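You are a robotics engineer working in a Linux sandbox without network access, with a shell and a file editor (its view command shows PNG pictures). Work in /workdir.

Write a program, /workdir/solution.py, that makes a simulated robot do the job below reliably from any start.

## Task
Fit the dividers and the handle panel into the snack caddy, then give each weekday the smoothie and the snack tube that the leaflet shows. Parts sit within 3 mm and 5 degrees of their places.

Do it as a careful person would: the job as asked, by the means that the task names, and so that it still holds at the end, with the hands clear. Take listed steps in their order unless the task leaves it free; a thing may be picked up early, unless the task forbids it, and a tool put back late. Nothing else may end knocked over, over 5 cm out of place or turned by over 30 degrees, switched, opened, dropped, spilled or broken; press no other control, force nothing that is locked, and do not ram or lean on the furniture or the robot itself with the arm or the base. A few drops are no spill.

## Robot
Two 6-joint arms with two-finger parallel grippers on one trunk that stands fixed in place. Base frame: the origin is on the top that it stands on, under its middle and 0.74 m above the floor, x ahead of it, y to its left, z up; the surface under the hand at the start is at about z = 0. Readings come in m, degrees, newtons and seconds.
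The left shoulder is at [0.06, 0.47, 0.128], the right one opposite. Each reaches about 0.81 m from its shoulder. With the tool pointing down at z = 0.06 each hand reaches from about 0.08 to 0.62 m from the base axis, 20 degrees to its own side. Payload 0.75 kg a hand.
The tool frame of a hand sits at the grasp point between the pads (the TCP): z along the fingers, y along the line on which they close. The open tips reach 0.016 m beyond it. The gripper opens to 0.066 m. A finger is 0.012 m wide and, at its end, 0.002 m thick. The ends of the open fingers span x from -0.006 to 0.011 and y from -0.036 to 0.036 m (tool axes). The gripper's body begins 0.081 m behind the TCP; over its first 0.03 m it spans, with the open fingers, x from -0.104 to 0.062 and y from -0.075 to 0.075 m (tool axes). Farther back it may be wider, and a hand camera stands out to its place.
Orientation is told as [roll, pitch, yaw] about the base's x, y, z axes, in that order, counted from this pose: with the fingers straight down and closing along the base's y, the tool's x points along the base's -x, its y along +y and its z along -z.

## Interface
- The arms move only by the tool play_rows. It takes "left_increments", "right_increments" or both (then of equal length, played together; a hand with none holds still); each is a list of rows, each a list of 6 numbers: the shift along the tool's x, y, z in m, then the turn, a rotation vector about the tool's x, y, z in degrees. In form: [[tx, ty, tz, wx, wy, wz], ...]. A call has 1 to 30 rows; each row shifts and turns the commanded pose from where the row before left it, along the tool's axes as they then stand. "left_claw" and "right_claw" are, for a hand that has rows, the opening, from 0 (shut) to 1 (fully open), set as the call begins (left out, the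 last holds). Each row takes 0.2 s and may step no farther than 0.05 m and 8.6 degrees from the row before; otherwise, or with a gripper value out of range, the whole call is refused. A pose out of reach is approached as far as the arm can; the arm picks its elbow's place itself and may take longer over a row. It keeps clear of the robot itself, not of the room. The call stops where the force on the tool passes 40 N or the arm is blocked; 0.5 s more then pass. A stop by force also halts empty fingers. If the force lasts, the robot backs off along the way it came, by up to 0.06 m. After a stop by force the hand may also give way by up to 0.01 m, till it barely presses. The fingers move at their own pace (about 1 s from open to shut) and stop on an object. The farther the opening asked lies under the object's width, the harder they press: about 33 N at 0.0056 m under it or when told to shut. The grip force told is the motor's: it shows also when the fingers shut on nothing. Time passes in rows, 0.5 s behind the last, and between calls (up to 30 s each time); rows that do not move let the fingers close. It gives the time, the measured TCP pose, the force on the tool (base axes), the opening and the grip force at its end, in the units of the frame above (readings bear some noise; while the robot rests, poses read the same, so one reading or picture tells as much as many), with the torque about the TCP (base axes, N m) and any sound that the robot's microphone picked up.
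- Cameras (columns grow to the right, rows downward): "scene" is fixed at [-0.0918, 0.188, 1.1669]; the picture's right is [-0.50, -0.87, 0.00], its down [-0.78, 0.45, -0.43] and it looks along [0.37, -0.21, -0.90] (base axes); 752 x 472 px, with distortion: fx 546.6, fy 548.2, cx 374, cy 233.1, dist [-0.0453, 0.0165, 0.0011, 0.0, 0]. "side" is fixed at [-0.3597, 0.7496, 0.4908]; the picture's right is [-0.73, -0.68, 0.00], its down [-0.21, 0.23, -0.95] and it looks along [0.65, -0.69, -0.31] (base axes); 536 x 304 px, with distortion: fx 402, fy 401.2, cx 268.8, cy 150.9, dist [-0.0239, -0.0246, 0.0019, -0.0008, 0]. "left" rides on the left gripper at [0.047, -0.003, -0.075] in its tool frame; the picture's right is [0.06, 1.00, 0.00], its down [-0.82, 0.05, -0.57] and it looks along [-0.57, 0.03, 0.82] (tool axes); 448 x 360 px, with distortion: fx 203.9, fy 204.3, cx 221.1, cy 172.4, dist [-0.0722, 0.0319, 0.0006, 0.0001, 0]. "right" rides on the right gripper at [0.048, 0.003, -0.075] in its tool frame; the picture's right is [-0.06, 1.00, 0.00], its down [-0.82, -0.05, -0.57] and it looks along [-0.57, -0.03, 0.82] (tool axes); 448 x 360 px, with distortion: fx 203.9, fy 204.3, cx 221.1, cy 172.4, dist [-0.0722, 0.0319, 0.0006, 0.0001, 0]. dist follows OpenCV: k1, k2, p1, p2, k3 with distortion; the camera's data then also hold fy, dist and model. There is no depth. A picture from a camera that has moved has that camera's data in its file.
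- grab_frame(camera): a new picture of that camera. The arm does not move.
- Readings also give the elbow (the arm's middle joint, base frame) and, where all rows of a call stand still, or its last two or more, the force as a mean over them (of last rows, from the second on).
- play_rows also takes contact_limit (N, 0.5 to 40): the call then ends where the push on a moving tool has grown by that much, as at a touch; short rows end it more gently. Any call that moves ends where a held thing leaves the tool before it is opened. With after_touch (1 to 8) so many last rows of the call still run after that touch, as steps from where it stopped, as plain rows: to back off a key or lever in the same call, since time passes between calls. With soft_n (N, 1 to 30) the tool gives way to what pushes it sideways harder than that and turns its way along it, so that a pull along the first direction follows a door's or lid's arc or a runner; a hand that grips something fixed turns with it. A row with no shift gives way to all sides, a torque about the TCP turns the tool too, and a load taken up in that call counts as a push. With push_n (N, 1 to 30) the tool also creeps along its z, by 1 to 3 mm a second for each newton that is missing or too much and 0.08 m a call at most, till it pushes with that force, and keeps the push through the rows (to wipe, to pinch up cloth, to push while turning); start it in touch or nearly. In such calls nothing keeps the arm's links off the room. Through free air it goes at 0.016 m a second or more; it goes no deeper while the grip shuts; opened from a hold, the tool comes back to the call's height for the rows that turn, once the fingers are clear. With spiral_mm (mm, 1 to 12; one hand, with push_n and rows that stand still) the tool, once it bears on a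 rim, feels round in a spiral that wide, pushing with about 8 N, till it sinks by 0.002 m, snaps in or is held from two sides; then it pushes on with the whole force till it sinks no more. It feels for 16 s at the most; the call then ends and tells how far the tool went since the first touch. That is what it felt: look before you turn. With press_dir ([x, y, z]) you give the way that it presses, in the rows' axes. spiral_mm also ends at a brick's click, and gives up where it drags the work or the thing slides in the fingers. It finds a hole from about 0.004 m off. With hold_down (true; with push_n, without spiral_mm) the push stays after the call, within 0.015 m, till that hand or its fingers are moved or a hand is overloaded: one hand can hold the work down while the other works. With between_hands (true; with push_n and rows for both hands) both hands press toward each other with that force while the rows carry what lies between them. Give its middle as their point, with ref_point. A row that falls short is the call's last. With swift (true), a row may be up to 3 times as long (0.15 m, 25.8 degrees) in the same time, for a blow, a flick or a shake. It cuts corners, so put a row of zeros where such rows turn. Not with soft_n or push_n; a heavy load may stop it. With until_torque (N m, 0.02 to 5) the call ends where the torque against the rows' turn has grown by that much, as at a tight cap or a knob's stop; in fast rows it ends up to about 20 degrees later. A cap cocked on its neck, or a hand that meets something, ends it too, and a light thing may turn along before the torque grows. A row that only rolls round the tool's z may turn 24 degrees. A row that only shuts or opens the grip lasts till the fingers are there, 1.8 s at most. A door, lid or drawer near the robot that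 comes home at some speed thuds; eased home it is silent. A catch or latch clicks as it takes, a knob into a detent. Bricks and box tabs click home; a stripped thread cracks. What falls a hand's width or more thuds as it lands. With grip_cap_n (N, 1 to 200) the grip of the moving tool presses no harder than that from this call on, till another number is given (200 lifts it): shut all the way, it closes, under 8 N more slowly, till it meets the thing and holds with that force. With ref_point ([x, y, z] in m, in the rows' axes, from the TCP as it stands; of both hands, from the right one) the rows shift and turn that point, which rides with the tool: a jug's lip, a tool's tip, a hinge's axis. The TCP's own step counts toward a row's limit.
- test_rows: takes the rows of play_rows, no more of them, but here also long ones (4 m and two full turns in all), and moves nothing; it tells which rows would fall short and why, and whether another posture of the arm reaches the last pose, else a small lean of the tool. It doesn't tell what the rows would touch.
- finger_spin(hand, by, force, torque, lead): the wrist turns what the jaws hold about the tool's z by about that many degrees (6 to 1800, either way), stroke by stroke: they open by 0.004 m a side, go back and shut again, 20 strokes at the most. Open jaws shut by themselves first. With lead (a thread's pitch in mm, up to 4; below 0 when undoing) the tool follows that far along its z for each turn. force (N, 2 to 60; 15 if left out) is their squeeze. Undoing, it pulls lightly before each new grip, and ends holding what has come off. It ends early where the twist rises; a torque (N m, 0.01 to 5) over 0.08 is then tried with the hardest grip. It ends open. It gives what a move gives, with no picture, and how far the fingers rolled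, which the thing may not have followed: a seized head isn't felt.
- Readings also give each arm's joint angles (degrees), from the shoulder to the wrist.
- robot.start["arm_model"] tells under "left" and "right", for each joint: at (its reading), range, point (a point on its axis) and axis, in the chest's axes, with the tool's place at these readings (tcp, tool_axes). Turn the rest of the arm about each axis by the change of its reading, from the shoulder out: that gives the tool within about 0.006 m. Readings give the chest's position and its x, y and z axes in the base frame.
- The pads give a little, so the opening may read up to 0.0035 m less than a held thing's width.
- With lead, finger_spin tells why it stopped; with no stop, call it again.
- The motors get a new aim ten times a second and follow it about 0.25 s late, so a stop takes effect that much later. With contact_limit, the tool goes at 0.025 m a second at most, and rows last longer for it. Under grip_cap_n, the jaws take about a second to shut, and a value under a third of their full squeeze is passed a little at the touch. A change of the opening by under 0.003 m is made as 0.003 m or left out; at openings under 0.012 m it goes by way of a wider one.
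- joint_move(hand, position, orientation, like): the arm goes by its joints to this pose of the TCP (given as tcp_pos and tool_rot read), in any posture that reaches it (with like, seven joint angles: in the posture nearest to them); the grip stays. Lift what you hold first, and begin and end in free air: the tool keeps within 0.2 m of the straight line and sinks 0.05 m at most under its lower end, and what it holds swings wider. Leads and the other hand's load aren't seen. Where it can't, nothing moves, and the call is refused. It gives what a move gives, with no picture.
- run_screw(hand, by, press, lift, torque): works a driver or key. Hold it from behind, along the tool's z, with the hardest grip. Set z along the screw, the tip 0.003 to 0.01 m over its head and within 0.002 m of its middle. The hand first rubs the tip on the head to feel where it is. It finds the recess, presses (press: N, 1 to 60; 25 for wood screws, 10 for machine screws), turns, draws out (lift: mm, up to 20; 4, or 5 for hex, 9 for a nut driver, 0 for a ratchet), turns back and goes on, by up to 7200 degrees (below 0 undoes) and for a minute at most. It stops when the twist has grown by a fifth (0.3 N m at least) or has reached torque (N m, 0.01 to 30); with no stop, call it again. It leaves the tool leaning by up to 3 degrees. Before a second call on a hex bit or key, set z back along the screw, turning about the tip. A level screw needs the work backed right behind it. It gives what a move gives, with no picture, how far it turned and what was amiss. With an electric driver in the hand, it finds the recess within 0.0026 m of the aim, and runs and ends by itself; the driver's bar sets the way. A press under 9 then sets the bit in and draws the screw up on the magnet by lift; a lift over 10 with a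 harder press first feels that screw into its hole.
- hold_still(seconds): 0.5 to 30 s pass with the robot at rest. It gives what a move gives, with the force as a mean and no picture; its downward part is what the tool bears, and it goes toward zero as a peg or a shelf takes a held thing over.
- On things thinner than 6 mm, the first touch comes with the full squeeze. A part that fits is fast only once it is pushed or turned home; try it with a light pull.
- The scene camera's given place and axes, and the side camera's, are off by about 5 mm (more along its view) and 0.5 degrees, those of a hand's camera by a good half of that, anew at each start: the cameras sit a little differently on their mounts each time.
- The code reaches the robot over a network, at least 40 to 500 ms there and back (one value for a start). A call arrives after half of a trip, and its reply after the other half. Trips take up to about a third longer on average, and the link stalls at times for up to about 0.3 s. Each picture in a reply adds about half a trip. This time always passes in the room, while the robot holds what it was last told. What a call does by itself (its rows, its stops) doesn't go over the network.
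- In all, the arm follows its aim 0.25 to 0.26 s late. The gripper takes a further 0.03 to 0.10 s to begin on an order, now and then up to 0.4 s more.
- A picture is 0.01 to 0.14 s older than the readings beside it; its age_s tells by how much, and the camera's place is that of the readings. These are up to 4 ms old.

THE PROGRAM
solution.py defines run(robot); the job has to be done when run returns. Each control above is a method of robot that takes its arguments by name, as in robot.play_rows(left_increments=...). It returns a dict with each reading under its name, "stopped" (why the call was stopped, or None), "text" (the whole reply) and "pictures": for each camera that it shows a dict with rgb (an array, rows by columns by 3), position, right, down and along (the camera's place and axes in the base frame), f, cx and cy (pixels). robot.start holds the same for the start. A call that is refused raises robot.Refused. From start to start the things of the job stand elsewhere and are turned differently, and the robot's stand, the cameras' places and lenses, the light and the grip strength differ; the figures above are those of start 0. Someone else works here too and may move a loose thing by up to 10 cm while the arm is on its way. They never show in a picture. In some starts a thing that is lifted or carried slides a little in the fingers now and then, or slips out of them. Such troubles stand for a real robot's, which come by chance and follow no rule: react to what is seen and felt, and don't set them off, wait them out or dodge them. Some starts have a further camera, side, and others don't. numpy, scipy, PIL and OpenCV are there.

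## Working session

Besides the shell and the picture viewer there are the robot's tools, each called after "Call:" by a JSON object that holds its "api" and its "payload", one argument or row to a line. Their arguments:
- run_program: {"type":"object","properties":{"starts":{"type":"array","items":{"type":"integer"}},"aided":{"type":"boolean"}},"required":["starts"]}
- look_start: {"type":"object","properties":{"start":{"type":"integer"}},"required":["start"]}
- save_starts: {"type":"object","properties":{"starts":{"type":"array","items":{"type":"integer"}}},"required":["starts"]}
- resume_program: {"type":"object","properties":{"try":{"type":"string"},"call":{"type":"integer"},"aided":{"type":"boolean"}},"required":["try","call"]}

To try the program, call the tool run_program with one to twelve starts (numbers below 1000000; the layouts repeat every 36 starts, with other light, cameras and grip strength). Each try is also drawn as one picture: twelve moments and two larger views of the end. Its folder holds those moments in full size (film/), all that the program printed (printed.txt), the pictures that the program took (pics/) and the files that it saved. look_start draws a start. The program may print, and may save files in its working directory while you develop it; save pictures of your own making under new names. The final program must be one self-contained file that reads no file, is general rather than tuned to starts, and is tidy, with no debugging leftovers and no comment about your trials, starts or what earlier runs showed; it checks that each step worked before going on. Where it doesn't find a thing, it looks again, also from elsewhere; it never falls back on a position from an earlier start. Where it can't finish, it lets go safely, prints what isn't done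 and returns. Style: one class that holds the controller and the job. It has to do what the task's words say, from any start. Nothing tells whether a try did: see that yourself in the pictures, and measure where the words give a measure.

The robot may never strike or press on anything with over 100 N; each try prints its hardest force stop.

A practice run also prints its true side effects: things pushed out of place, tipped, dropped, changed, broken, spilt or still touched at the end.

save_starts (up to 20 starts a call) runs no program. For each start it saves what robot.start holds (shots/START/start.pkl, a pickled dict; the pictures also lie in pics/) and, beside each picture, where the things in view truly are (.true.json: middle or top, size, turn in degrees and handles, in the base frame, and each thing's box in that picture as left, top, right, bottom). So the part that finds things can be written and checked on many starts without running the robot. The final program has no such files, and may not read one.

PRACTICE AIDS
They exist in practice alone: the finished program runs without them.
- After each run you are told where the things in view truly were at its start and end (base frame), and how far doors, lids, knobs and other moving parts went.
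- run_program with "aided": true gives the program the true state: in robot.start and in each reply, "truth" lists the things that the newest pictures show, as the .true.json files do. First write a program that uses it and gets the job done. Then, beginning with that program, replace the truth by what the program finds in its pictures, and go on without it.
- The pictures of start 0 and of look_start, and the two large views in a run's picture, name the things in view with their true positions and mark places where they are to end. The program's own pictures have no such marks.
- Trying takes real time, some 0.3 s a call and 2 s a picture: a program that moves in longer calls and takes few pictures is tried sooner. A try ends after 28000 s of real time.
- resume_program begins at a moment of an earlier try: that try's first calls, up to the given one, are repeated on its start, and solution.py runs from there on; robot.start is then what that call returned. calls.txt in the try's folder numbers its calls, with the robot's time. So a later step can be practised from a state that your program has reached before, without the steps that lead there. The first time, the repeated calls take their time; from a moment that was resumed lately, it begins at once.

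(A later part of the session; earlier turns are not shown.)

```bash
cd /workdir && cat src/70_filling.py src/25_items.py
```

```text
    # ------------------------------------------------------------ planning the items' moves

    def stand(self, item, T, least_gap, cell=False):
        """A pose in which an item may rest, with the best hold there for each hand and lean.
        With a least gap below zero, the fingers may wedge loose items aside."""
        lying, holds = tilt(T) > 45, {}
        obstacles = self.obstacles(item)
        firm = self.obstacles(item, "leaflet", *(other for other in self.items if other.on == "base"))
        obstacles.points = obstacles.points[np.linalg.norm(obstacles.points[:, :2] - T[:2, 3], axis=1) < 0.3]
        grips = [grip for grip in item_grips(item.size, lying, least_gap < 0) if not cell or abs(grip.lean) in TOP_LEANS]
        for grip, (hand, arm) in product(grips, self.arms.items()):
            tool = T @ grip.spin @ grip.T
            q = reach(arm.chain, tool, 4)
            if q is None or reach(arm.chain, raised(tool, DEPTH + 0.01 if cell else 0.03)) is None:
                continue
            for play in (0.005,) if cell else (0.017, 0.009):
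                gap = gripper_gap(tool, grip.width + play, obstacles)
                if gap > 0.005:
                    break
            if gap < least_gap - 0.002 * cell or (gap < 0 and gripper_gap(tool, grip.width + play, firm) < 0):
                continue
            worth = (min(gap * 1000, 10) + 200 * play + 0.15 * min(joint_room(arm.chain, q), foot_room(arm.chain, tool), 20)
                     - 0.04 * (180 - tilt(tool)) - 8 * abs(tool[2, 1]) * lying - 0.005 * abs(q[5]) - 0.02 * abs(q[3])
                     - 400 * abs(grip.offset) - 6 * sum(apart(tool, failed) < 0.02 for failed in item.failed))
            if (hand, grip.lean) not in holds or worth > holds[hand, grip.lean].worth:
                holds[hand, grip.lean] = Record(hand=hand, grip=grip, opening=grip.width + play, worth=worth, gap=gap)
        return Record(T=T, cell=cell, holds=holds)

    def cell_pose(self, item):
        return self.frame("caddy") @ pose((*item.cell, FLOOR + 0.001))

    def spare_poses(self, item):
        """Free and even places where an item can be put down on its way: before the right arm and between the arms."""
        grid = np.array([(x, y, 0) for x in np.arange(0.05, 0.55, 0.01) for y in np.arange(-0.5, 0.5, 0.01)])
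        room = np.minimum(self.free_room(grid), abs(self.outside("board", *BOARD, grid)) + 0.008)
        for other in self.things(item):
            for point in apply(self.place(other), np.outer((0, 0.5, 1), (0, 0, other.size.height))):
                room = np.minimum(room, np.linalg.norm(grid[:, :2] - point[:2], axis=1) - 0.025)
        poses, shoulder = [], self.arms["right"].chain.shoulder
        for lying, needed, middle in ((False, 0.045, shoulder + (0.27, 0.15, 0)), (True, 0.065, shoulder + (0.27, 0.15, 0)),
                                      (False, 0.045, (0.15, 0, 0)), (True, 0.065, (0.15, 0, 0))):
            free, spots = grid[room > needed], []
            for spot in free[np.argsort(np.linalg.norm(free - middle, axis=1))]:
                if len(spots) < (3 if lying else 5) and all(np.linalg.norm(spot - other) > 0.06 for other in spots):
                    spots.append(spot)
            poses += [item_pose(item.size, (*spot[:2], heading), lying, self.ground(spot[None])[0])
                      for spot in spots for heading in (range(0, 360, 45) if lying else (0,))]
        return poses

    def next_move(self, item, most, least_gap):
        """The first of the fewest moves, up to most, that bring an item into its cell: hold to pick, hold to put, goal."""
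        def moves(start, goal):
            return [(hold, goal.holds[key], goal) for key, hold in start.holds.items() if key in goal.holds]

        if item.on in HANDS:
            here = Record(holds={(item.on, item.hold.grip.lean): item.hold})
        else:
            here = self.stand(item, level_pose(item.size, self.place(item)), least_gap)
        goals, spare = [self.stand(item, self.cell_pose(item), least_gap, True)], None
        for count in range(1, most + 1):
            found = [move for goal in goals for move in moves(here, goal)]
            if found:
                return max(found, key=lambda move: min(move[0].worth, move[1].worth) + 0.3 * (move[0].worth + move[1].worth))
            if count < most and here.holds:
                spare = spare or [self.stand(item, T, 0.003) for T in self.spare_poses(item)]
                goals = [stand for stand in spare if any(moves(stand, goal) for goal in goals)]
        return None

    def choose_move(self):
        """The item to go on with, and its move; easy ones come first, as they make room for the others."""
        loose = [item for item in self.items if item.on in HANDS] or [item for item in self.items if item.on == "base"]
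        for failures, (most, least_gap) in product(sorted({len(item.failed) for item in loose}), STRICTNESS):
            for item in sorted((item for item in loose if len(item.failed) == failures), key=lambda item: not item.moved):
                move = self.next_move(item, 4 if item.moved else most, least_gap)
                if move:
                    return item, move
        return None, None

    # ------------------------------------------------------------ filling

    def fill(self):
        self.look_around()
        for _ in range(5 * len(self.items)):
            if all(item.on == "caddy" for item in self.items):
                return
            item, move = self.choose_move()
            if not item:
                if not any(self.survey(camera) and self.choose_move()[0] for camera in self.views()):
                    raise RuntimeError("the items that are left are out of sight or out of reach")
            elif item.on in HANDS or self.pick_item(item, move[0]):
                self.put_item(item, *move[1:])
        raise RuntimeError("the items do not stay where they are put")

    def look_around(self):
        self.survey(next(self.views()))

    def pick_item(self, item, hold):
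        """Picks an item up; False if a closer look calls for another plan."""
        hand = hold.hand
        self.park(OTHER[hand])
        before = level_pose(item.size, self.place(item))
        item.failed.append(before @ hold.grip.spin @ hold.grip.T)
        self.travel(hand, raised(item.failed[-1], 0.06), hold.opening)
        camera = self.snap(hand)
        if not any(other is item for other in self.survey(camera)):
            item.on = None
            item.missed.append(before)
            raise RuntimeError(f"a {item.name} is not where it was")
        item.failed.pop()
        T = level_pose(item.size, self.place(item))
        better = self.stand(item, T, min(hold.gap - 0.003, -0.001 if hold.grip.offset else 0.001)).holds.get((hand, hold.grip.lean))
        if apart(T, before) > 0.025 or not better:
            return False
        item.hold = hold = hold if gripper_gap(T @ hold.grip.spin @ hold.grip.T, hold.opening, self.obstacles(item)) > min(
            better.gap, 0.006) - 0.001 else better
        item.failed.append(T @ hold.grip.spin @ hold.grip.T)
        self.attend(item, (0.004, 0.004, 0.004, 3 if tilt(T) > 45 else 0.3, 0.3, 0.01), T=T)
        self.look_at_focus(camera)
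        if hold is better:
            self.travel(hand, raised(self.place(item) @ hold.grip.spin @ hold.grip.T, 0.04), hold.opening)
        else:
            self.move(hand, raised(self.place(item) @ hold.grip.spin @ hold.grip.T, 0.03))
        if not self.look_at_focus(self.snap(hand)):
            raise RuntimeError(f"a {item.name} is not where it was")
        self.attend(item, np.zeros(6), T=level_pose(item.size, self.place(item)) @ hold.grip.spin)
        tool = self.place(item) @ hold.grip.T
        self.settle(hand, raised(tool, 0.024), 0.0015)
        self.move(hand, tool, 0.008)
        self.settle(hand, tool, 0.0012)
        self.grasp(hand, hold.grip.T, hold.grip.width, GENTLE)
        item.moved = True
        item.failed.pop()
        return True

    def put_item(self, item, hold, goal):
        hand = hold.hand
        if self.focus is not item:
            self.attend(item, np.zeros(6))
        if goal.cell:
            self.insert_item(item, hand, hold.grip.spin)
            on, T = "caddy", pose((*item.cell, FLOOR))
        else:
            on, T = "base", goal.T
            self.travel(hand, self.over(hand, T @ hold.grip.spin, 0.03))
            self.loosen((0.002, 0.0001, 0.002, 0.1, 5, 0.1))
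            self.look_at_focus(self.snap(hand))
            self.move(hand, self.over(hand, T @ hold.grip.spin, 0.012))
            self.move(hand, self.over(hand, T @ hold.grip.spin, -0.001), 0.004, free=False)
        self.attend(item, np.zeros(6), on, T)
        self.grip(hand, hold.opening, GENTLE)
        self.move(hand, raised(self.frame(hand), 0.05), 0.01)
        if goal.cell:
            self.confirm(item, [hand], (0.002, 0.002, 0.003, 2, 2, 0.01), 0.012)

    def insert_item(self, item, hand, spin):
        """Lowers the held item into its cell."""
        def tool(height):
            return self.over(hand, self.cell_pose(item) @ spin, height)

        def foot():
            return (inv(self.cell_pose(item)) @ self.place(item))[:3, 3]

        self.travel(hand, tool(DEPTH + 0.015))
        for _ in range(4):
            for height in (0.007, 0.006):
                self.watch([hand])
                self.settle(hand, tool(DEPTH + height), 0.0012)
            self.move(hand, tool(DEPTH - 0.014), 0.004, free=False)
            if self.watch([hand]) and foot()[2] < DEPTH - 0.007:
                self.move(hand, tool(0.008), 0.008, free=False)
                self.move(hand, tool(0.0), 0.004, free=False)
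                return
            self.move(hand, raised(self.frame(hand), 0.02), free=False)
        raise RuntimeError(f"a {item.name} does not enter its cell")


# ---------------------------------------------------------------- smoothies and tubes
# An item's axes: z from the middle of its foot to its cap. Each band has z and radius at both ends, and is white or not.
# It is gripped by its top or by its body: the height of the pads' middle, and the width there.

SMOOTHIE = Record(height=0.1, radius=0.0196, top=(0.096, 0.0276), body=(0.058, 0.0392),
                  rings=((0.003, 0.0196), (0.0703, 0.0196), (0.0873, 0.0138)),
                  bands=((0.003, 0.0196, 0.021, 0.0196, True), (0.021, 0.0196, 0.0703, 0.0196, False),
                         (0.0703, 0.0196, 0.0873, 0.0136, True), (0.0873, 0.0138, 0.0998, 0.0139, False)))
TUBE = Record(height=0.082, radius=0.0182, top=(0.0785, 0.0368), body=(0.054, 0.036), rings=((0.002, 0.018),),
              bands=((0.002, 0.018, 0.012, 0.018, True), (0.012, 0.018, 0.072, 0.018, False),
                     (0.072, 0.0184, 0.0818, 0.0184, False)))
TOP_LEANS, BODY_LEANS, LYING_LEANS = (0, 10, 20, 30), (42, 52), (70, 90, 110, 130)


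def item_grips(size, lying, cramped):
    """Ways to hold an item: the lean against its axis, the spin about it, the width held and the unspun tool pose.
    Where a lying item is cramped, the spin may also set the fingers off to one side, so that they roll it clear."""
    grips = []
    for lean in sorted({sign * lean for lean in BODY_LEANS + (LYING_LEANS if lying else TOP_LEANS) for sign in (-1, 1)}):
        height, width = size.top if abs(lean) in TOP_LEANS else size.body
        T = tool_pose((0, 0, np.interp(abs(lean), (70, 130), (height, 0.025))), 0, lean) @ inv(PADS)
        spins = 180 * (lean < 0) + np.array([0, -15, 15]) if lying else range(0, 360, 15)
        grips += [Record(lean=lean, spin=flat_pose(0, 0, spin) @ pose((0, offset, 0)), offset=offset, width=width, T=T)
                  for spin in spins for offset in ((0, -0.005, 0.005) if lying and cramped else (0,))]
    return grips


def round_shape(size, eye=None):
    """An item with its outline as seen from the eye; without an eye, with edges all over it."""
    shape = new_shape()
    for bands in (size.bands[:-1], size.bands[-1:]):
        add_solid(shape, np.vstack([ring(band[k + 1], band[k], 12) for band in bands for k in (0, 2)]))
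    for z, radius in size.rings + (size.bands[-1][2:4],):
        corners = ring(1.006 * radius, z, 24)
        for a, b in zip(corners, np.roll(corners, -1, 0)):
            add_edge(shape, a, b, weight=1.0 if z > 0.01 else 0.5)
    for z0, r0, z1, r1, _ in size.bands:
        if eye is None:
            angles = np.arange(0, 360, 22.5)
        else:
            grazing = (r0 + (r1 - r0) / (z1 - z0) * (eye[2] - z0)) / max(np.hypot(eye[0], eye[1]), 1e-6)
            angles = bearing(eye) + np.degrees(np.arccos(grazing)) * np.array([-1, 1]) if abs(grazing) < 0.97 else ()
        for angle in angles:
            add_edge(shape, *(rot("z", angle) @ (r, 0, z) for z, r in ((z0, r0), (z1, r1))))
    return shape
```

```bash
cd /workdir && cat src/00_geometry.py src/30_scene.py
```

```text
"""Assembles the snack caddy and fills it as its leaflet shows.

Things are found by laying edge models over the pictures. The same fits tell where each hand truly is,
so every grip and every insertion is aimed by sight and checked afterwards.
"""
from contextlib import suppress
from functools import lru_cache
from itertools import chain as chained, islice, product
from types import SimpleNamespace as Record

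import cv2
import numpy as np
from scipy.spatial import ConvexHull
from scipy.spatial.transform import Rotation

# ---------------------------------------------------------------- poses (4 x 4; metres and degrees)

DOWN = np.diag([-1.0, 1.0, -1.0])
LINK_TO_TOOL = np.array([[0.0, 0, 1], [0, 1, 0], [-1, 0, 0]])


def rot(axis, degrees):
    c, s = np.cos(np.radians(degrees)), np.sin(np.radians(degrees))
    if axis == "x":
        return np.array([[1, 0, 0], [0, c, -s], [0, s, c]])
    if axis == "y":
        return np.array([[c, 0, s], [0, 1, 0], [-s, 0, c]])
    return np.array([[c, -s, 0], [s, c, 0], [0, 0, 1]])


def pose(position=(0, 0, 0), rotation=None):
    T = np.eye(4)
    T[:3, 3] = position
    if rotation is not None:
        T[:3, :3] = rotation
    return T


def flat_pose(x, y, yaw, z=0.0):
    return pose((x, y, z), rot("z", yaw))


def tool_pose(position, yaw, lean=0.0):
    """Fingers down, turned by yaw; a positive lean swings the wrist to the hand camera's side."""
    return pose(position, rot("z", yaw) @ rot("y", -lean) @ DOWN)


def raised(T, height):
    return pose((0, 0, height)) @ T


def inv(T):
    return pose(-T[:3, :3].T @ T[:3, 3], T[:3, :3].T)


def apply(T, points):
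    return np.asarray(points, float) @ T[:3, :3].T + T[:3, 3]


def twist(v):
    """The pose that a shift and a rotation vector make."""
    return pose(v[:3], cv2.Rodrigues(np.radians(np.array(v[3:], float)))[0])


def untwist(T):
    return np.r_[T[:3, 3], Rotation.from_matrix(T[:3, :3]).as_rotvec(degrees=True)]


def between(A, B, step, turn):
    """Poses on the straight way from A to B, the last of them B."""
    v = untwist(inv(A) @ B)
    count = int(np.ceil(max(np.linalg.norm(v[:3]) / step, np.linalg.norm(v[3:]) / turn, 1e-9)))
    return [A @ twist(v * (k + 1) / count) for k in range(count)]


def wrap(degrees, period=360.0):
    return (degrees + period / 2) % period - period / 2


def bearing(vector):
    return np.degrees(np.arctan2(vector[1], vector[0]))


def tilt(T):
    return np.degrees(np.arccos(np.clip(T[2, 2], -1, 1)))


def shifted(a, b):
    """About how far a fixture's ends go from the place a to the place b, each given as x, y and yaw."""
    return np.linalg.norm((b - a) * (1, 1, 0.0015), axis=-1)


def jacobian(function, x, steps):
    """Changes of the function for one step of each unknown."""
    base = function(x)
    return np.stack([(function(x + 1e-3 * step) - base) * 1e3 for step in np.diag(steps)], -1)


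# ---------------------------------------------------------------- arm kinematics
# Joints: waist, shoulder, elbow, forearm roll, wrist pitch, tool roll.

HAND_BALLS = np.array([(-0.019, 0, -0.112, 0.105)] + [ball for side in (-1, 1) for ball in (
    (0, side * 0.025, -0.008, 0.053), (0.018, side * 0.044, -0.045, 0.05))])


def make_chain(model, chest):
    points = np.array(model["point"]) + chest
    mirror = np.sign(model["axis"][0][2])
    signs = np.array([mirror, 1, 1, mirror, 1, mirror])
    q = np.delete(model["at"], 2) * signs
    elbow = rot("z", -q[0]) @ (points[3] - points[1])
    return Record(shoulder=points[1], signs=signs, limits=np.delete(np.array(model["range"]), 2, axis=0), wall=-1.0,
                  upper=np.linalg.norm(elbow), fore=np.linalg.norm(points[5] - points[3]),
                  hand=np.linalg.norm(model["tcp"] + chest - points[5]),
                  bend=np.degrees(np.arctan2(elbow[0], elbow[2])) - q[1])


def links(chain, q):
    """Elbow, wrist and tool pose."""
    waist = rot("z", q[0])
    elbow = chain.shoulder + waist @ rot("y", q[1] + chain.bend)[:, 2] * chain.upper
    forearm = waist @ rot("y", q[1] + q[2] - 90)
    wrist = elbow + forearm[:, 0] * chain.fore
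    R = forearm @ rot("x", q[3]) @ rot("y", q[4]) @ rot("x", q[5]) @ LINK_TO_TOOL
    return elbow, wrist, pose(wrist + R[:, 2] * chain.hand, R)


def forward(chain, q):
    return links(chain, q)[2]


def solve(chain, T, near=None):
    """Joints for a tool pose, continuing from the joints near if given; None where it is out of reach."""
    d = T[:3, 3] - T[:3, 2] * chain.hand - chain.shoulder
    span, upper, fore = np.linalg.norm(d), chain.upper, chain.fore
    if not 0.08 < span < upper + fore:
        return None
    at_shoulder = np.arccos((upper ** 2 + span ** 2 - fore ** 2) / (2 * upper * span))
    at_elbow = np.arccos((upper ** 2 + fore ** 2 - span ** 2) / (2 * upper * fore))
    shoulder = np.degrees(np.arctan2(np.hypot(d[0], d[1]), d[2]) - at_shoulder) - chain.bend
    elbow = 180 - np.degrees(at_elbow) + chain.bend
    M = (rot("z", bearing(d)) @ rot("y", shoulder + elbow - 90)).T @ T[:3, :3] @ LINK_TO_TOOL.T
    pitch = np.degrees(np.arccos(np.clip(M[0, 0], -1, 1)))
    q = np.array([bearing(d), shoulder, elbow, bearing((-M[2, 0], M[1, 0])), pitch, bearing((M[0, 2], M[0, 1]))])
    return q if near is None else near + wrap(q - near)


def wall_room(chain, q):
    """Degrees that the shoulder can swing till the elbow's housing meets the wall on the right."""
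    sideways = (rot("z", q[0]) @ rot("y", q[1]))[1]
    return np.degrees((chain.shoulder[1] + 0.31 * sideways[2] - abs(sideways[:2]) @ (0.03, 0.045) - chain.wall) / 0.31)


def off_the_wall(chain, q):
    while q is not None and wall_room(chain, q) < 3.1 and q[1] < 0:
        q = q + (0, 0.5, -0.5, 0, 0, 0)
    return q


def joint_room(chain, q):
    """Degrees left to the nearest joint limit, to the stretched elbow, to the straight wrist and to the wall."""
    if q is None:
        return -90.0
    return min((q - chain.limits[:, 0]).min(), (chain.limits[:, 1] - q).min(), q[2] - chain.bend - 24, q[4] - 14,
               wall_room(chain, q))


def foot_room(chain, T):
    """Millimetres left till the robot holds a hand off its own foot; balls stand for the hand."""
    x, y, z = (apply(T, HAND_BALLS[:, :3]) - chain.shoulder * (1, 1, 0)).T
    to_column = np.hypot(np.hypot(x, y), np.maximum(z - 0.143, 0))
    to_plate = np.hypot(np.maximum(np.hypot(x, y) - 0.089, 0), np.maximum(z - 0.072, 0)) + 0.008
    return 1000 * (np.minimum(to_column, to_plate) - HAND_BALLS[:, 3]).min()


def give(chain, q):
    """For each joint, how far it sags under the arm's weight and how far its friction lets it trail."""
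    elbow, wrist, T = links(chain, q)
    outward = rot("z", q[0])[:, 0]
    upper, fore, hand = np.diff([chain.shoulder, elbow, wrist, T[:3, 3]], axis=0) @ outward
    sag = np.array([0, 2.85 * upper + 2 * fore + 1.1 * hand, 2 * fore + 1.1 * hand, 0, 1.8 * hand, 0])
    return sag, np.array([0.3, 0.17 + 0.45 * abs(sag[1]), 0.42, 0.15, 0.12, 0.3])


def reach(chain, T, room=3.0):
    """Joints for a tool pose that lies comfortably within reach, else None."""
    q = solve(chain, T)
    return q if min(joint_room(chain, q), foot_room(chain, T)) >= room else None


def straight_way(chain, q, T, step, turn=4.0):
    """Joints along the straight way from the joints q to the tool pose T, as far as it is within reach."""
    way = [q]
    for goal in between(forward(chain, q), T, step, turn):
        q = solve(chain, goal, q)
        if q is None or (q < chain.limits[:, 0]).any() or (q > chain.limits[:, 1]).any():
            break
        way.append(q)
    return way


def way_aloft(chain, q, height):
    """Straight up as far as the arm reaches, then on to the height by swinging the shoulder back."""
    way, T = [q], forward(chain, q)
    while T[2, 3] < height - 1e-4 and len(way) < 40:
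        higher = off_the_wall(chain, solve(chain, raised(T, min(0.02, height - T[2, 3])), way[-1]))
        way.append(higher if joint_room(chain, higher) > 3 else off_the_wall(chain, way[-1] - (0, 2.0, 0, 0, 0, 0)))
        T = forward(chain, way[-1])
    return way


def swung_way(chain, stops, height):
    """From one set of joint angles to the next, with the tool never under the height."""
    way = []
    for a, b in zip(stops, stops[1:]):
        way += list(np.linspace(a, b, int(np.linalg.norm((b - a) * (1, 1, 1, 0.6, 0.6, 0.6)) / 5) + 2))[1:]
    return [way_aloft(chain, off_the_wall(chain, q), height)[-1] for q in way]


# ---------------------------------------------------------------- colours
# Shades are given in a camera's three channels, counted from the leaflet's white.

KINDS = {"strawberry smoothie": ((-0.2, 0.38, -0.16), (-0.6, 0.45, -0.02)),
         "mango smoothie": ((-0.3, 0.09, 1.05), (-0.8, 0.18, 1.35)),
         "blueberry smoothie": ((-0.45, 0.31, -0.56), (-0.95, 0.45, -0.45)),
         "raisin tube": ((-0.8, 1.15, 0.12), (-0.5, 0.68, 0.1), (-1.35, 1.0, 0.35)),
         "pistachio tube": ((-0.55, -0.52, 0.62), (-0.9, -0.46, 0.78)),
         "apricot tube": ((-0.5, 0.47, 1.0), (-0.95, 0.56, 0.92)),
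         "cashew tube": ((-0.45, -0.6, -0.42), (-1.0, -0.4, -0.27)),
         "almond tube": ((-0.78, 0.39, 0.48), (-0.55, 0.28, 0.33), (-1.2, 0.56, 0.44))}
WOOD = ((-0.37, 0.185, 0.34), (-0.55, 0.225, 0.5), (-0.42, 0.16, 0.55), (-0.62, 0.27, 0.66))
WHITE, BLACK = ((-0.15, 0.0, 0.01), (-0.45, 0.07, 0.16)), ((-1.6, 0.05, 0.05), (-1.4, -0.02, -0.25))


def colour_shares(colours):
    """How much each colour is like each of the kinds, like wood and like white."""
    def likeness(brightness, *tint):
        strength = np.hypot(*tint)
        spreads = np.array([0.28, 0.05 + 0.18 * strength, 0.03 + 0.05 * strength])
        distance = (((colours - np.float32([brightness, *tint])) @ np.float32(rot("x", bearing(tint)) / spreads)) ** 2).sum(-1)
        return (1 + distance / 8) ** -5 / np.float32(spreads.prod())

    shares = np.stack([sum(likeness(*shade) for shade in shades) for shades in (*KINDS.values(), WOOD, WHITE, BLACK)], -1)
    return shares[..., :-1] / (shares.sum(-1, keepdims=True) + 1e-3)


def table_colour(camera, cover):
    grid, channels, shown = top_view(camera, 0.0, cover)
    return np.median(channels[shown & (abs(grid[..., :2] - (0.35, 0)) < (0.3, 0.55)).all(-1)], axis=0)


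def leaflet_places(camera, cover, far_edge):
    """Roughly where the leaflet stands, from the near edges of the largest white patches on the table."""
    grid, channels, shown = top_view(camera, SHEET_POSE[2, 3], cover)
    relative = channels - table_colour(camera, cover)
    paper = shown & (relative[..., 0] > -0.15) & (relative[..., 1:].sum(2) < -0.25) & (abs(grid[..., 1]) < 0.5)
    paper &= (grid[..., 0] > 0) & (grid[..., 0] < far_edge - 0.03)
    _, labels, stats, _ = cv2.connectedComponentsWithStats(cv2.erode(paper.astype(np.uint8), np.ones((3, 3))))
    places = []
    for label in 1 + np.argsort(-stats[1:, cv2.CC_STAT_AREA])[:2]:
        patch, edges = grid[labels == label], []
        for yaw in np.arange(-135, -44, 1.5):
            local = patch @ rot("z", yaw)
            for level in np.percentile(local[:, 1], (0.2, 1.5), method="lower"):
                along = local[abs(local[:, 1] - level - 0.004) < 0.006, 0]
                edges.append((len(along), *(rot("z", yaw) @ (along.mean(), level - 0.004, 0))[:2], yaw))
        places.append(max(edges)[1:])
    return places


# ---------------------------------------------------------------- finding items by their colours
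# A stance is (x, y, heading) of an item's middle; the heading, from foot to cap, counts only where it lies.

def item_pose(size, stance, lying, ground):
    middle = np.array([stance[0], stance[1], ground + (size.radius if lying else size.height / 2)])
    R = rot("z", stance[2]) @ rot("y", 90) if lying else np.eye(3)
    return pose(middle - R[:, 2] * size.height / 2, R)


def level_pose(size, T):
    """The upright or lying pose that is nearest to T."""
    middle, lying = apply(T, (0, 0, size.height / 2)), tilt(T) > 45
    return item_pose(size, (*middle[:2], bearing(T[:, 2])), lying, middle[2] - (size.radius if lying else size.height / 2))


def apart(A, B):
    """How far the foot or the cap of an item goes from the pose A to the pose B."""
    ends = [(0, 0, 0), (0, 0, 0.09)]
    return np.linalg.norm(apply(A, ends) - apply(B, ends), axis=1).max()


def surface_patches(size):
    """Patches of an item, with x toward the eye: place, area seen from the side and from the cap, and role
    (0 coloured, 1 white, 2 the space beside it)."""
    patches = []
    for z0, r0, z1, r1, white in size.bands:
        count, slope = int(np.ceil((z1 - z0) / 0.012)), (r0 - r1) / (z1 - z0)
        for share in (np.arange(count) + 0.5) / count:
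            z, r, area = z0 + share * (z1 - z0), r0 + share * (r1 - r0), (z1 - z0) / count * r0 * 0.55
            patches += [(r * np.cos(a), r * np.sin(a), z, np.cos(a) * area, slope * area, white) for a in np.arange(-2, 3) * 0.55]
            patches += [(0, side * (r + 0.007), z, area, area / 2, 2) for side in (-1, 1)]
    for z, r, facing, white in ((0, size.radius, -1, True), (size.height, size.bands[-1][3], 1, False)):
        patches += [(*point, 0, facing * 0.4 * r * r, white) for point in ring(0.7 * r, z, 8)]
    return np.array(patches, float)


def paint_match(camera, evidence, patches, feet, axes):
    """For many poses of an item, how many pixels speak for it, and how many it fills.
    The evidence holds what each pixel tells for each role."""
    to_eye = camera.T[:3, 3] - feet - 0.05 * axes
    axial = (to_eye * axes).sum(1, keepdims=True)
    toward = to_eye - axial * axes
    radial = np.linalg.norm(toward, axis=1, keepdims=True) + 1e-9
    pixels = project(camera, feet[:, None] + patches[:, :3] @ np.stack([toward / radial, np.cross(axes, toward / radial), axes], 1))
    areas = np.maximum(radial * patches[:, 3] + axial * patches[:, 4], 0) * camera.K[0, 0] ** 2 / np.hypot(radial, axial) ** 3
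    roles = patches[:, 5].astype(int)
    values = pick(evidence, pixels)[:, np.arange(len(roles)), roles] * in_picture(camera, pixels, 0)
    return (values * areas).sum(1), areas[:, roles < 2].sum(1)


def kind_evidence(shares, kind):
    own, wood, white = shares[..., list(KINDS).index(kind)], shares[..., -2], shares[..., -1]
    return own, np.dstack([own - 0.7 * wood - 0.2 * white, 0.6 * white - 0.4 * wood - 0.4 * own, -0.6 * own])


def item_guesses(camera, shares, kind, size, ground, cover, count):
    """The poses that best explain where a picture has a kind's colour, each with the share of it that is seen.
    ground(stances) gives the heights on which things would rest there, nan where none can be."""
    own, evidence = kind_evidence(shares, kind)
    rng, patches, seeds, smooth = np.random.default_rng(0), surface_patches(size), [], cv2.GaussianBlur(own, (0, 0), 2.0)
    while len(seeds) < 300 and smooth.max() > 0.35:
        seeds.append(np.unravel_index(smooth.argmax(), smooth.shape)[::-1])
        radius = camera.K[0, 0] * 0.015 / np.linalg.norm(on_level(camera, seeds[-1:], 0.04)[0] - camera.T[:3, 3])
        cv2.circle(smooth, tuple(map(int, seeds[-1])), int(np.clip(radius, 6, 40)), 0.0, -1)

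    def value(stances, lying):
        heading, level = np.radians(stances[:, 2]), ground(stances)
        axes = np.c_[np.cos(heading), np.sin(heading), 0 * heading] if lying else np.tile((0, 0, 1.0), (len(heading), 1))
        middles = np.c_[stances[:, :2], np.nan_to_num(level) + (size.radius if lying else size.height / 2)]
        match, area = paint_match(camera, evidence, patches, middles - axes * size.height / 2, axes)
        return np.where(np.isnan(level), -1e6, match), match / area, level

    found = []
    for lying in (False, True) if seeds else ():
        levels, headings = ((0.035, 0.06), range(0, 360, 30)) if lying else ((0.04, 0.06, 0.08, 0.1), (0,))
        stances = np.array([(*point[:2], heading) for z in levels for point in on_level(camera, seeds, z) for heading in headings])
        stances = stances[np.isfinite(ground(stances))]
        tops = np.c_[stances[:, :2], np.full(len(stances), 0.035 if lying else 0.075)]
        stances = stances[~hidden(cover, np.zeros(3), apply(inv(camera.T), tops))]
        if not len(stances):
            continue
        for number, step in ((80, 0.01), (50, 0.005), (40, 0.0025), (40, 0.0012)):
            stances = stances[np.argsort(-value(stances, lying)[0])[:number]]
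            tries = stances[:, None] + rng.normal(size=(len(stances), 12, 3)) * step * np.array([1, 1, 1500])
            tries[:, 0] = stances
            stances = tries[np.arange(len(tries)), value(tries.reshape(-1, 3), lying)[0].reshape(len(tries), -1).argmax(1)]
        found += [(seen, item_pose(size, stance, lying, level))
                  for stance, _, seen, level in zip(stances, *value(stances, lying)) if seen > 0.15]
    distinct = []
    for guess in sorted(found, key=lambda guess: -guess[0]):
        if all(apart(guess[1], other[1]) > 0.018 for other in distinct):
            distinct.append(guess)
    return distinct[:count]


def fit_item(camera, size, T, cover):
    """Lays an item's outline on a picture, starting from the pose T; the fit's T is the bettered pose."""
    middle, turn = apply(T, (0, 0, size.height / 2)), 4.0 if tilt(T) > 45 else 0.01

    def moved(v):
        return pose(middle + v[:3], rot("z", v[3])) @ pose(-middle) @ T

    sight = make_sight(camera, round_shape(size, apply(inv(T), camera.T[:3, 3])), lambda v: inv(camera.T) @ moved(v), cover)
    fit = refine([sight], (0.004, 0.004, 0.002, turn))
    fit.T = moved(fit.x)
    return fit


def clash(a, b):
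    """Whether two sightings, each of an item along a ray from the eye, cannot both be true."""
    in_line = np.linalg.norm(np.cross(a.ray, b.ray)) < 0.03 * np.linalg.norm(b.ray)
    return a.item is b.item or np.linalg.norm(a.ray - b.ray) < 0.03 or (in_line and a.item.name == b.item.name)
```

```bash
cd /workdir && cat exp/dbg.py exp/e3.py lg.sh dev.py b.sh mk.sh; cat t31.py; ls runs | tail -20
```

```text
import pickle, time, traceback, re
np.set_printoptions(precision=2,suppress=True,linewidth=200)
def _overlay(cam,sight,x,s=1.5):
    im=np.clip((cam.rgb[...,::-1]/255.)**0.75*255,0,255).astype(np.uint8)
    im=cv2.resize(im,None,fx=s,fy=s,interpolation=cv2.INTER_CUBIC)
    sample_edges(sight,x);o,st=colour_steps(cam,sight.pixels,sight.normals,sight.polarity,3)
    for p,m in zip(sight.pixels,(st*np.exp(-0.5*(o/0.9)**2)).max(1)):
        cv2.circle(im,tuple((((p+0.5)*s-0.5)*8).astype(int)),6,(0,255,0) if m>0.4 else (0,0,255),-1,cv2.LINE_AA,3)
    return im
def _mm(v): return (np.asarray(v)*1e3).round(1)
class Dbg(CaddyJob):
    n=0;truth=None;calls=0
    def log(self,*a): print('%5.0f'%self.reading['time_s'],*a,flush=True,file=open('log.txt','a'))
    def state(self): return dict(state={k:v for k,v in self.__dict__.items() if k not in('robot','reading','truth')},reading={k:v for k,v in self.reading.items() if k not in('pictures',)})
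    def snap(self,name):
        r=self.robot.grab_frame(camera=name);self.truth=r.get('truth')
        class R:
            def grab_frame(s,camera): return r
        robot,self.robot=self.robot,R()
        c=super().snap(name);self.robot=robot
        self.n+=1;c.n=self.n
        pic=dict(r['pictures'][name]);pic['rgb']=cv2.imencode('.png',pic['rgb'])[1]
        pickle.dump(dict(pic=pic,name=name,truth=self.truth,**self.state()),open('s%03d.pkl'%self.n,'wb'))
        return c
    def observe(self,camera,shape,where,cover=None,needed=GOOD_SCORE):
        before=inv(self.frame(camera.name))@where(self.x)
        global search
        real,got=search,[]
        def spy(*a,**k): got.append(real(*a,**k));return got[-1]
        search=spy
        try: fit=super().observe(camera,shape,where,cover,needed)
        finally: search=real
        after=inv(self.frame(camera.name))@where(self.x)
        d=untwist(inv(before)@after)
        self.log('    obs',camera.n,camera.name[:5],'e%d'%len(shape.edges),'%s %.2f/%d'%('' if fit else 'FAILED',got[0].score,got[0].support),_mm(d[:3]),d[3:].round(1))
        return fit
    def follow(self,hand,way,*a,**k):
        T=forward(self.arms[hand].chain,way[-1]);e=self.joints(hand)-self.arms[hand].q
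        try: super().follow(hand,way,*a,**k)
        finally:
            N=forward(self.arms[hand].chain,self.arms[hand].q+e)
            self.log('    go',hand,len(way),(T[:3,3]*1e3).round(0),'miss',_mm(N[:3,3]-T[:3,3]),untwist(inv(T)@N)[3:].round(1),'F',self.reading[hand+'_wrist_force'],'ADRIFT' if self.arms[hand].adrift else '','o%.1f'%(self.opening(hand)*1e3))
    def grip(self,hand,*a,**k):
        w=super().grip(hand,*a,**k);self.log('    grip',hand,np.round(a,4),'->',w,self.reading[hand+'_grip_force']);return w
    def find(self,name,camera):
        r=super().find(name,camera);self.log('  find',name,camera.n,r,_mm(self.x[SLOT[name]][:2]),self.x[SLOT[name]][2].round(1));return r
    def survey(self,camera):
        old=[(i.on,i.T) for i in self.items];r=super().survey(camera)
        self.log('  survey',camera.n,camera.name[:5],*['%s%s:%s'%(i.name[:3],'_' if tilt(i.T)>45 else '','%.0f'%(apart(i.T,T)*1e3) if on else 'new%s'%(i.T[:2,3]*1e3).round(0)) for i,(on,T) in zip(self.items,old) if any(i is o for o in r)],'unknown',[i.name[:3] for i in self.items if not i.on]);return r
    def heights(self,part,seat):
        h=super().heights(part,seat);d=untwist(inv(self.frame('caddy')@seat)@self.place(part))
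        self.log('  heights',_mm(h),'off',_mm(d[:2]),d[3:].round(1));return h
    def watch(self,hands):
        r=super().watch(hands);t=self.focus
        if hasattr(t,'cell'):
            P=inv(self.cell_pose(t))@self.place(t);self.log('  foot',_mm(P[:3,3]),'tilt %.1f'%tilt(P))
        return r
    def confirm(self,*a):
        super().confirm(*a);self.log('  confirmed')
    def strip_contrast(self,*a):
        r=super().strip_contrast(*a);self.log('  strip',a[1],r);return r
    def read_plan(self,camera):
        r=super().read_plan(camera);self.log('  plan',r and [k[:3] for k in r]);return r
    def choose_move(self):
        item,m=super().choose_move()
        self.log('MOVE',*((item.name,m[0].hand,m[0].grip.lean,'gaps',_mm([m[0].gap,m[1].gap]),'cell' if m[2].cell else (_mm(m[2].T[:2,3]),round(tilt(m[2].T)))) if item else ('none',)));return item,m
    def drag(self,hand,grip,goal):
        self.log('DRAG',hand,_mm((goal-self.home)[:2]),(goal-self.home)[2]);super().drag(hand,grip,goal);self.log('  dragged, off',_mm((self.x[SLOT['caddy']]-goal)[:2]),(self.x[SLOT['caddy']]-goal)[2].round(1))
    def pick_plate(self,part,grip): self.log('PICK',part.name,round(180-tilt(grip)));return super().pick_plate(part,grip)
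    def seat_plate(self,part,seat): self.log('SEAT',_mm(seat[0,3]));return super().seat_plate(part,seat)
    def persist(self,step,tries):
        def logged():
            self.log('STEP',step.__name__,'cpu %.0f'%time.process_time());pickle.dump(self.state(),open('at_%s.pkl'%step.__name__,'wb'))
            try: return step()
            except Exception as e:
                self.log('TROUBLE',repr(e)[:200]);print('%.0f'%self.reading['time_s'],re.sub(r'the (\w+) arm has stopped: stopped in|; the commanded.*','',str(e))[:100]);raise
        return super().persist(logged,tries)

def verdict(tr):
    cad=[t for t in tr if 'caddy' in t['name']][0];C=inv(flat_pose(*cad['centre'][:2],cad['yaw']));bad=[];worst=0
    want={n:[] for n in KINDS}
    for x,a,b in zip((-.1,-.05,0,.05,.1),('strawberry','mango','blueberry','strawberry','mango'),('raisin','pistachio','apricot','cashew','almond')):
        want[a+' smoothie'].append((x,.026,.0565));want[b+' tube'].append((x,-.026,.0475))
    want['divider']=[(x,0,.031) for x in GROOVES];want['handle panel']=[(0,0,.069)];n=0
    for t in tr:
        if t['name'] in want:
            n+=1;p=apply(C,t['centre']);d=min((p-w for w in want[t['name']]),key=np.linalg.norm)
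            if np.linalg.norm(d)>(0.003 if t['name'] in('divider','handle panel') else 0.008) or t['tilt']>5: bad.append('%s %d/%d'%(t['name'][:3],np.linalg.norm(d)*1e3,t['tilt']))
            else: worst=max(worst,np.linalg.norm(d))
    return ('OK' if not bad and n==15 else 'BAD %d '%n+'; '.join(bad))+' worst %.1f'%(worst*1e3)
def run(robot):
    j=Dbg(robot)
    try: j.run()
    except Exception: j.log(traceback.format_exc());print(traceback.format_exc()[-600:])
    j.snap('scene');v=verdict(j.truth) if j.truth else ''
    j.log('END cpu %.0f'%time.process_time(),v);print(v)
#!/bin/bash
# lg.sh run from to [all]
awk -v a=$2 -v b=$3 '$1>=a && $1<=b' /workdir/runs/$1/log.txt | if [ -z "$4" ]; then grep -v -E '^ *[0-9]+     (obs [0-9]+ [a-z ]+ e[0-9]+  |go|grip)'; else cat; fi | sed -E 's/ +/ /g; s/\[ /[/g; s/ \]/]/g' | cut -c1-150
import os;os.environ["OMP_NUM_THREADS"]="1";os.environ["OPENBLAS_NUM_THREADS"]="1"
import glob
open('/tmp/all_src.py','w').write(''.join(open(f).read() for f in sorted(glob.glob('/workdir/src/[0-8]*.py'))))
exec(compile(open('/tmp/all_src.py').read(),'/tmp/all_src.py','exec'))
import pickle,json,time,sys
from mont import mont
cv2.setNumThreads(1)
np.set_printoptions(precision=3,suppress=True,linewidth=200)
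def canvas(cam,s=1.0,gamma=0.8):
    im=np.clip((cam.rgb[...,::-1]/255.)**gamma*255,0,255).astype(np.uint8)
    return cv2.resize(im,None,fx=s,fy=s,interpolation=cv2.INTER_CUBIC)
def show(sights,x,s=1.0,im=None):
    cam=sights[0].camera
    if im is None: im=canvas(cam,s)
    for si in sights:
        if si.camera is not cam: continue
        sample_edges(si,x);o,st=colour_steps(cam,si.pixels,si.normals,si.polarity,3)
        for p,m in zip(si.pixels,(st*np.exp(-0.5*(o/0.9)**2)).max(1)):
            cv2.circle(im,tuple((((p+0.5)*s-0.5)*8).astype(int)),6 if s<2 else 8,(0,255,0) if m>0.4 else (0,0,255),-1,cv2.LINE_AA,3)
    return im
def readpose(r,h): return pose(r[h+'_tcp_pos'],Rotation.from_euler('xyz',r[h+'_tool_rot'],degrees=True).as_matrix()@DOWN)
def start(s): return pickle.load(open(f'/workdir/shots/{s}/start.pkl','rb'))
def truth(s): return json.load(open(f'/workdir/shots/{s}/pics/000_scene.true.json'))['things']
class _U(pickle.Unpickler):
    def find_class(s,m,n): return globals()[n] if m in('__main__','<run_path>') else super().find_class(m,n)
def snapshot(run,n):
    d=_U(open(f'/workdir/runs/{run}/s{n:03d}.pkl','rb')).load()
    j=CaddyJob.__new__(CaddyJob);j.__dict__.update(d['state']);j.reading=d['reading']
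    d['pic']['rgb']=cv2.imdecode(d['pic']['rgb'],1) if d['pic']['rgb'].ndim<3 else d['pic']['rgb']
    cam=make_camera(d['pic']);cam.name=d['name']+' camera';cam.T=j.frame(cam.name);cam.n=n
    return j,cam,d['truth']
def stream(f):
    F=open(f,'rb')
    while 1:
        try: yield pickle.load(F)
        except EOFError: return
#!/bin/bash
cd /workdir; cat exp/dbg.py exp/${1:-e3}.py > exp/_e.py; ./mk.sh exp/_e.py
#!/bin/bash
# ./mk.sh [exp file]  builds solution.py from src/*.py (+ an experiment that overrides run)
cd /workdir; cat src/[0-9]*.py $1 > solution.py; python3 -m py_compile solution.py && wc -l solution.py
exec(open("dev.py").read())
run=sys.argv[1];ims=[]
for n in map(int,sys.argv[2:]):
    j,cam,tr=snapshot(run,n)
    j.look_at('caddy',cam)
    th=j.focus;shape=th.shape
    f=j.look_at_focus(cam)
    if th.size in (SMOOTHIE,TUBE): shape=round_shape(th.size,apply(inv(j.place(th)),cam.T[:3,3]))
    s=make_sight(cam,shape,lambda z: inv(j.frame(cam.name))@j.place(th),j.cover(cam,th))
    im=show([s],np.zeros(6),3.0);p=s.pixels.mean(0)*3 if len(s.pixels) else np.array(im.shape[1::-1])/2
    x,y=int(np.clip(p[0]-330,0,im.shape[1]-660)),int(np.clip(p[1]-240,0,im.shape[0]-480))
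    ims.append(im[y:y+480,x:x+660]);print(n,f and (f.score,f.support))
while len(ims)%2: ims.append(ims[0]*0)
cv2.imwrite('v/a.png',np.vstack([np.hstack(ims[i:i+2]) for i in range(0,len(ims),2)]))
015_start7
016_start0
016_start1
016_start13
016_start22
016_start34
016_start7
017_start22
018_start10
018_start14
018_start21
018_start22
018_start32
018_start35
019_start39
019_start42
019_start45
019_start59
019_start60
019_start63
```

```bash
cd /workdir && ./lg.sh 019_start39 0 400 all | grep -n -E 'find|TROUBLE|STEP|obs.*(e[0-9]{3})' | head -70
```

```text
1: 0 STEP get_ready cpu 0
3: 0 find table 1 True [349. -47.7] 0.0
7: 7 find table 2 True [349.1 -47.4] 0.0
9: 7 find leaflet 3 True [502.9 -70.9] -83.5
10: 7 obs 4 scene e262 0.61/210 [-1.5 -0.6 -0.3] [-0. -0. -0.]
11: 7 find rack 4 True [265. 251.] 19.7
13: 7 find caddy 5 True [218.9 -77.4] 20.1
16: 7 STEP read_leaflet cpu 4
23: 19 STEP find_snacks cpu 4
27: 23 find board 12 True [336.6 -349.] -0.2
29: 23 STEP find_front cpu 8
33: 32 STEP assemble cpu 8
39: 46 find caddy 15 True [219.7 -67.1] 199.6
48: 58 find caddy 16 True [211.8 -65.4] 218.8
53: 72 obs 17 left e262 FAILED 0.78/320 [0. 0. 0.] [0. 0. 0.]
54: 72 obs 17 left e262 FAILED 0.78/320 [0. 0. 0.] [0. 0. 0.]
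55: 72 find rack 17 False [266.6 255.9] 19.7
56: 72 TROUBLE RuntimeError('the rack is not where it was')
61: 82 find caddy 18 True [211.8 -69.8] 219.5
62: 82 obs 19 scene e262 0.61/208 [-2. -0.9 -0.3] [-0. -0. 0.]
63: 82 find rack 19 True [269.1 248.4] 19.9
64: 82 STEP assemble cpu 15
67: 90 obs 20 left e262 FAILED 0.77/314 [0. 0. 0.] [0. 0. 0.]
68: 90 obs 20 left e262 FAILED 0.77/314 [0. 0. 0.] [0. 0. 0.]
69: 90 find rack 20 False [266.2 256.2] 19.6
70: 90 TROUBLE RuntimeError('the rack is not where it was')
75: 100 find caddy 21 True [211.7 -69.8] 219.4
76: 100 obs 22 scene e262 0.60/208 [-1.8 -0.8 -0.2] [-0. -0. 0.]
77: 100 find rack 22 True [269.2 248.4] 19.8
78: 100 STEP assemble cpu 19
81: 108 obs 23 left e262 FAILED 0.77/311 [0. 0. 0.] [0. 0. 0.]
82: 108 obs 23 left e262 FAILED 0.77/311 [0. 0. 0.] [0. 0. 0.]
83: 108 find rack 23 False [266.4 256.1] 19.7
84: 108 TROUBLE RuntimeError('the rack is not where it was')
89: 118 find caddy 24 True [211.7 -69.8] 219.4
90: 118 obs 25 scene e262 0.61/211 [-1.8 -0.7 -0.2] [-0. -0. -0.]
91: 118 find rack 25 True [269. 248.4] 19.8
92: 118 STEP assemble cpu 23
95: 126 obs 26 left e262 FAILED 0.75/312 [0. 0. 0.] [0. 0. 0.]
96: 126 obs 26 left e262 FAILED 0.75/311 [0. 0. 0.] [0. 0. 0.]
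97: 126 find rack 26 False [266.8 256.1] 19.5
98: 126 TROUBLE RuntimeError('the rack is not where it was')
103: 136 find caddy 27 True [211.6 -69.8] 219.5
104: 136 obs 28 scene e262 0.61/209 [-1.7 -0.7 -0.1] [-0. -0. -0.]
105: 136 find rack 28 True [269.1 248.5] 19.8
106: 136 STEP assemble cpu 27
109: 144 obs 29 left e262 FAILED 0.76/306 [0. 0. 0.] [0. 0. 0.]
110: 144 obs 29 left e262 FAILED 0.76/305 [0. 0. 0.] [0. 0. 0.]
111: 144 find rack 29 False [266.2 256.1] 19.7
112: 144 TROUBLE RuntimeError('the rack is not where it was')
117: 154 find caddy 30 True [211.6 -69.8] 219.5
118: 154 obs 31 scene e262 0.60/207 [-1.5 -0.6 -0.1] [-0. -0. -0.]
119: 154 find rack 31 True [269. 248.5] 19.7
120: 154 STEP assemble cpu 31
123: 162 obs 32 left e262 FAILED 0.77/323 [0. 0. 0.] [0. 0. 0.]
124: 162 obs 32 left e262 FAILED 0.78/323 [0. 0. 0.] [0. 0. 0.]
125: 162 find rack 32 False [266.4 256.1] 19.6
126: 162 TROUBLE RuntimeError('the rack is not where it was')
```

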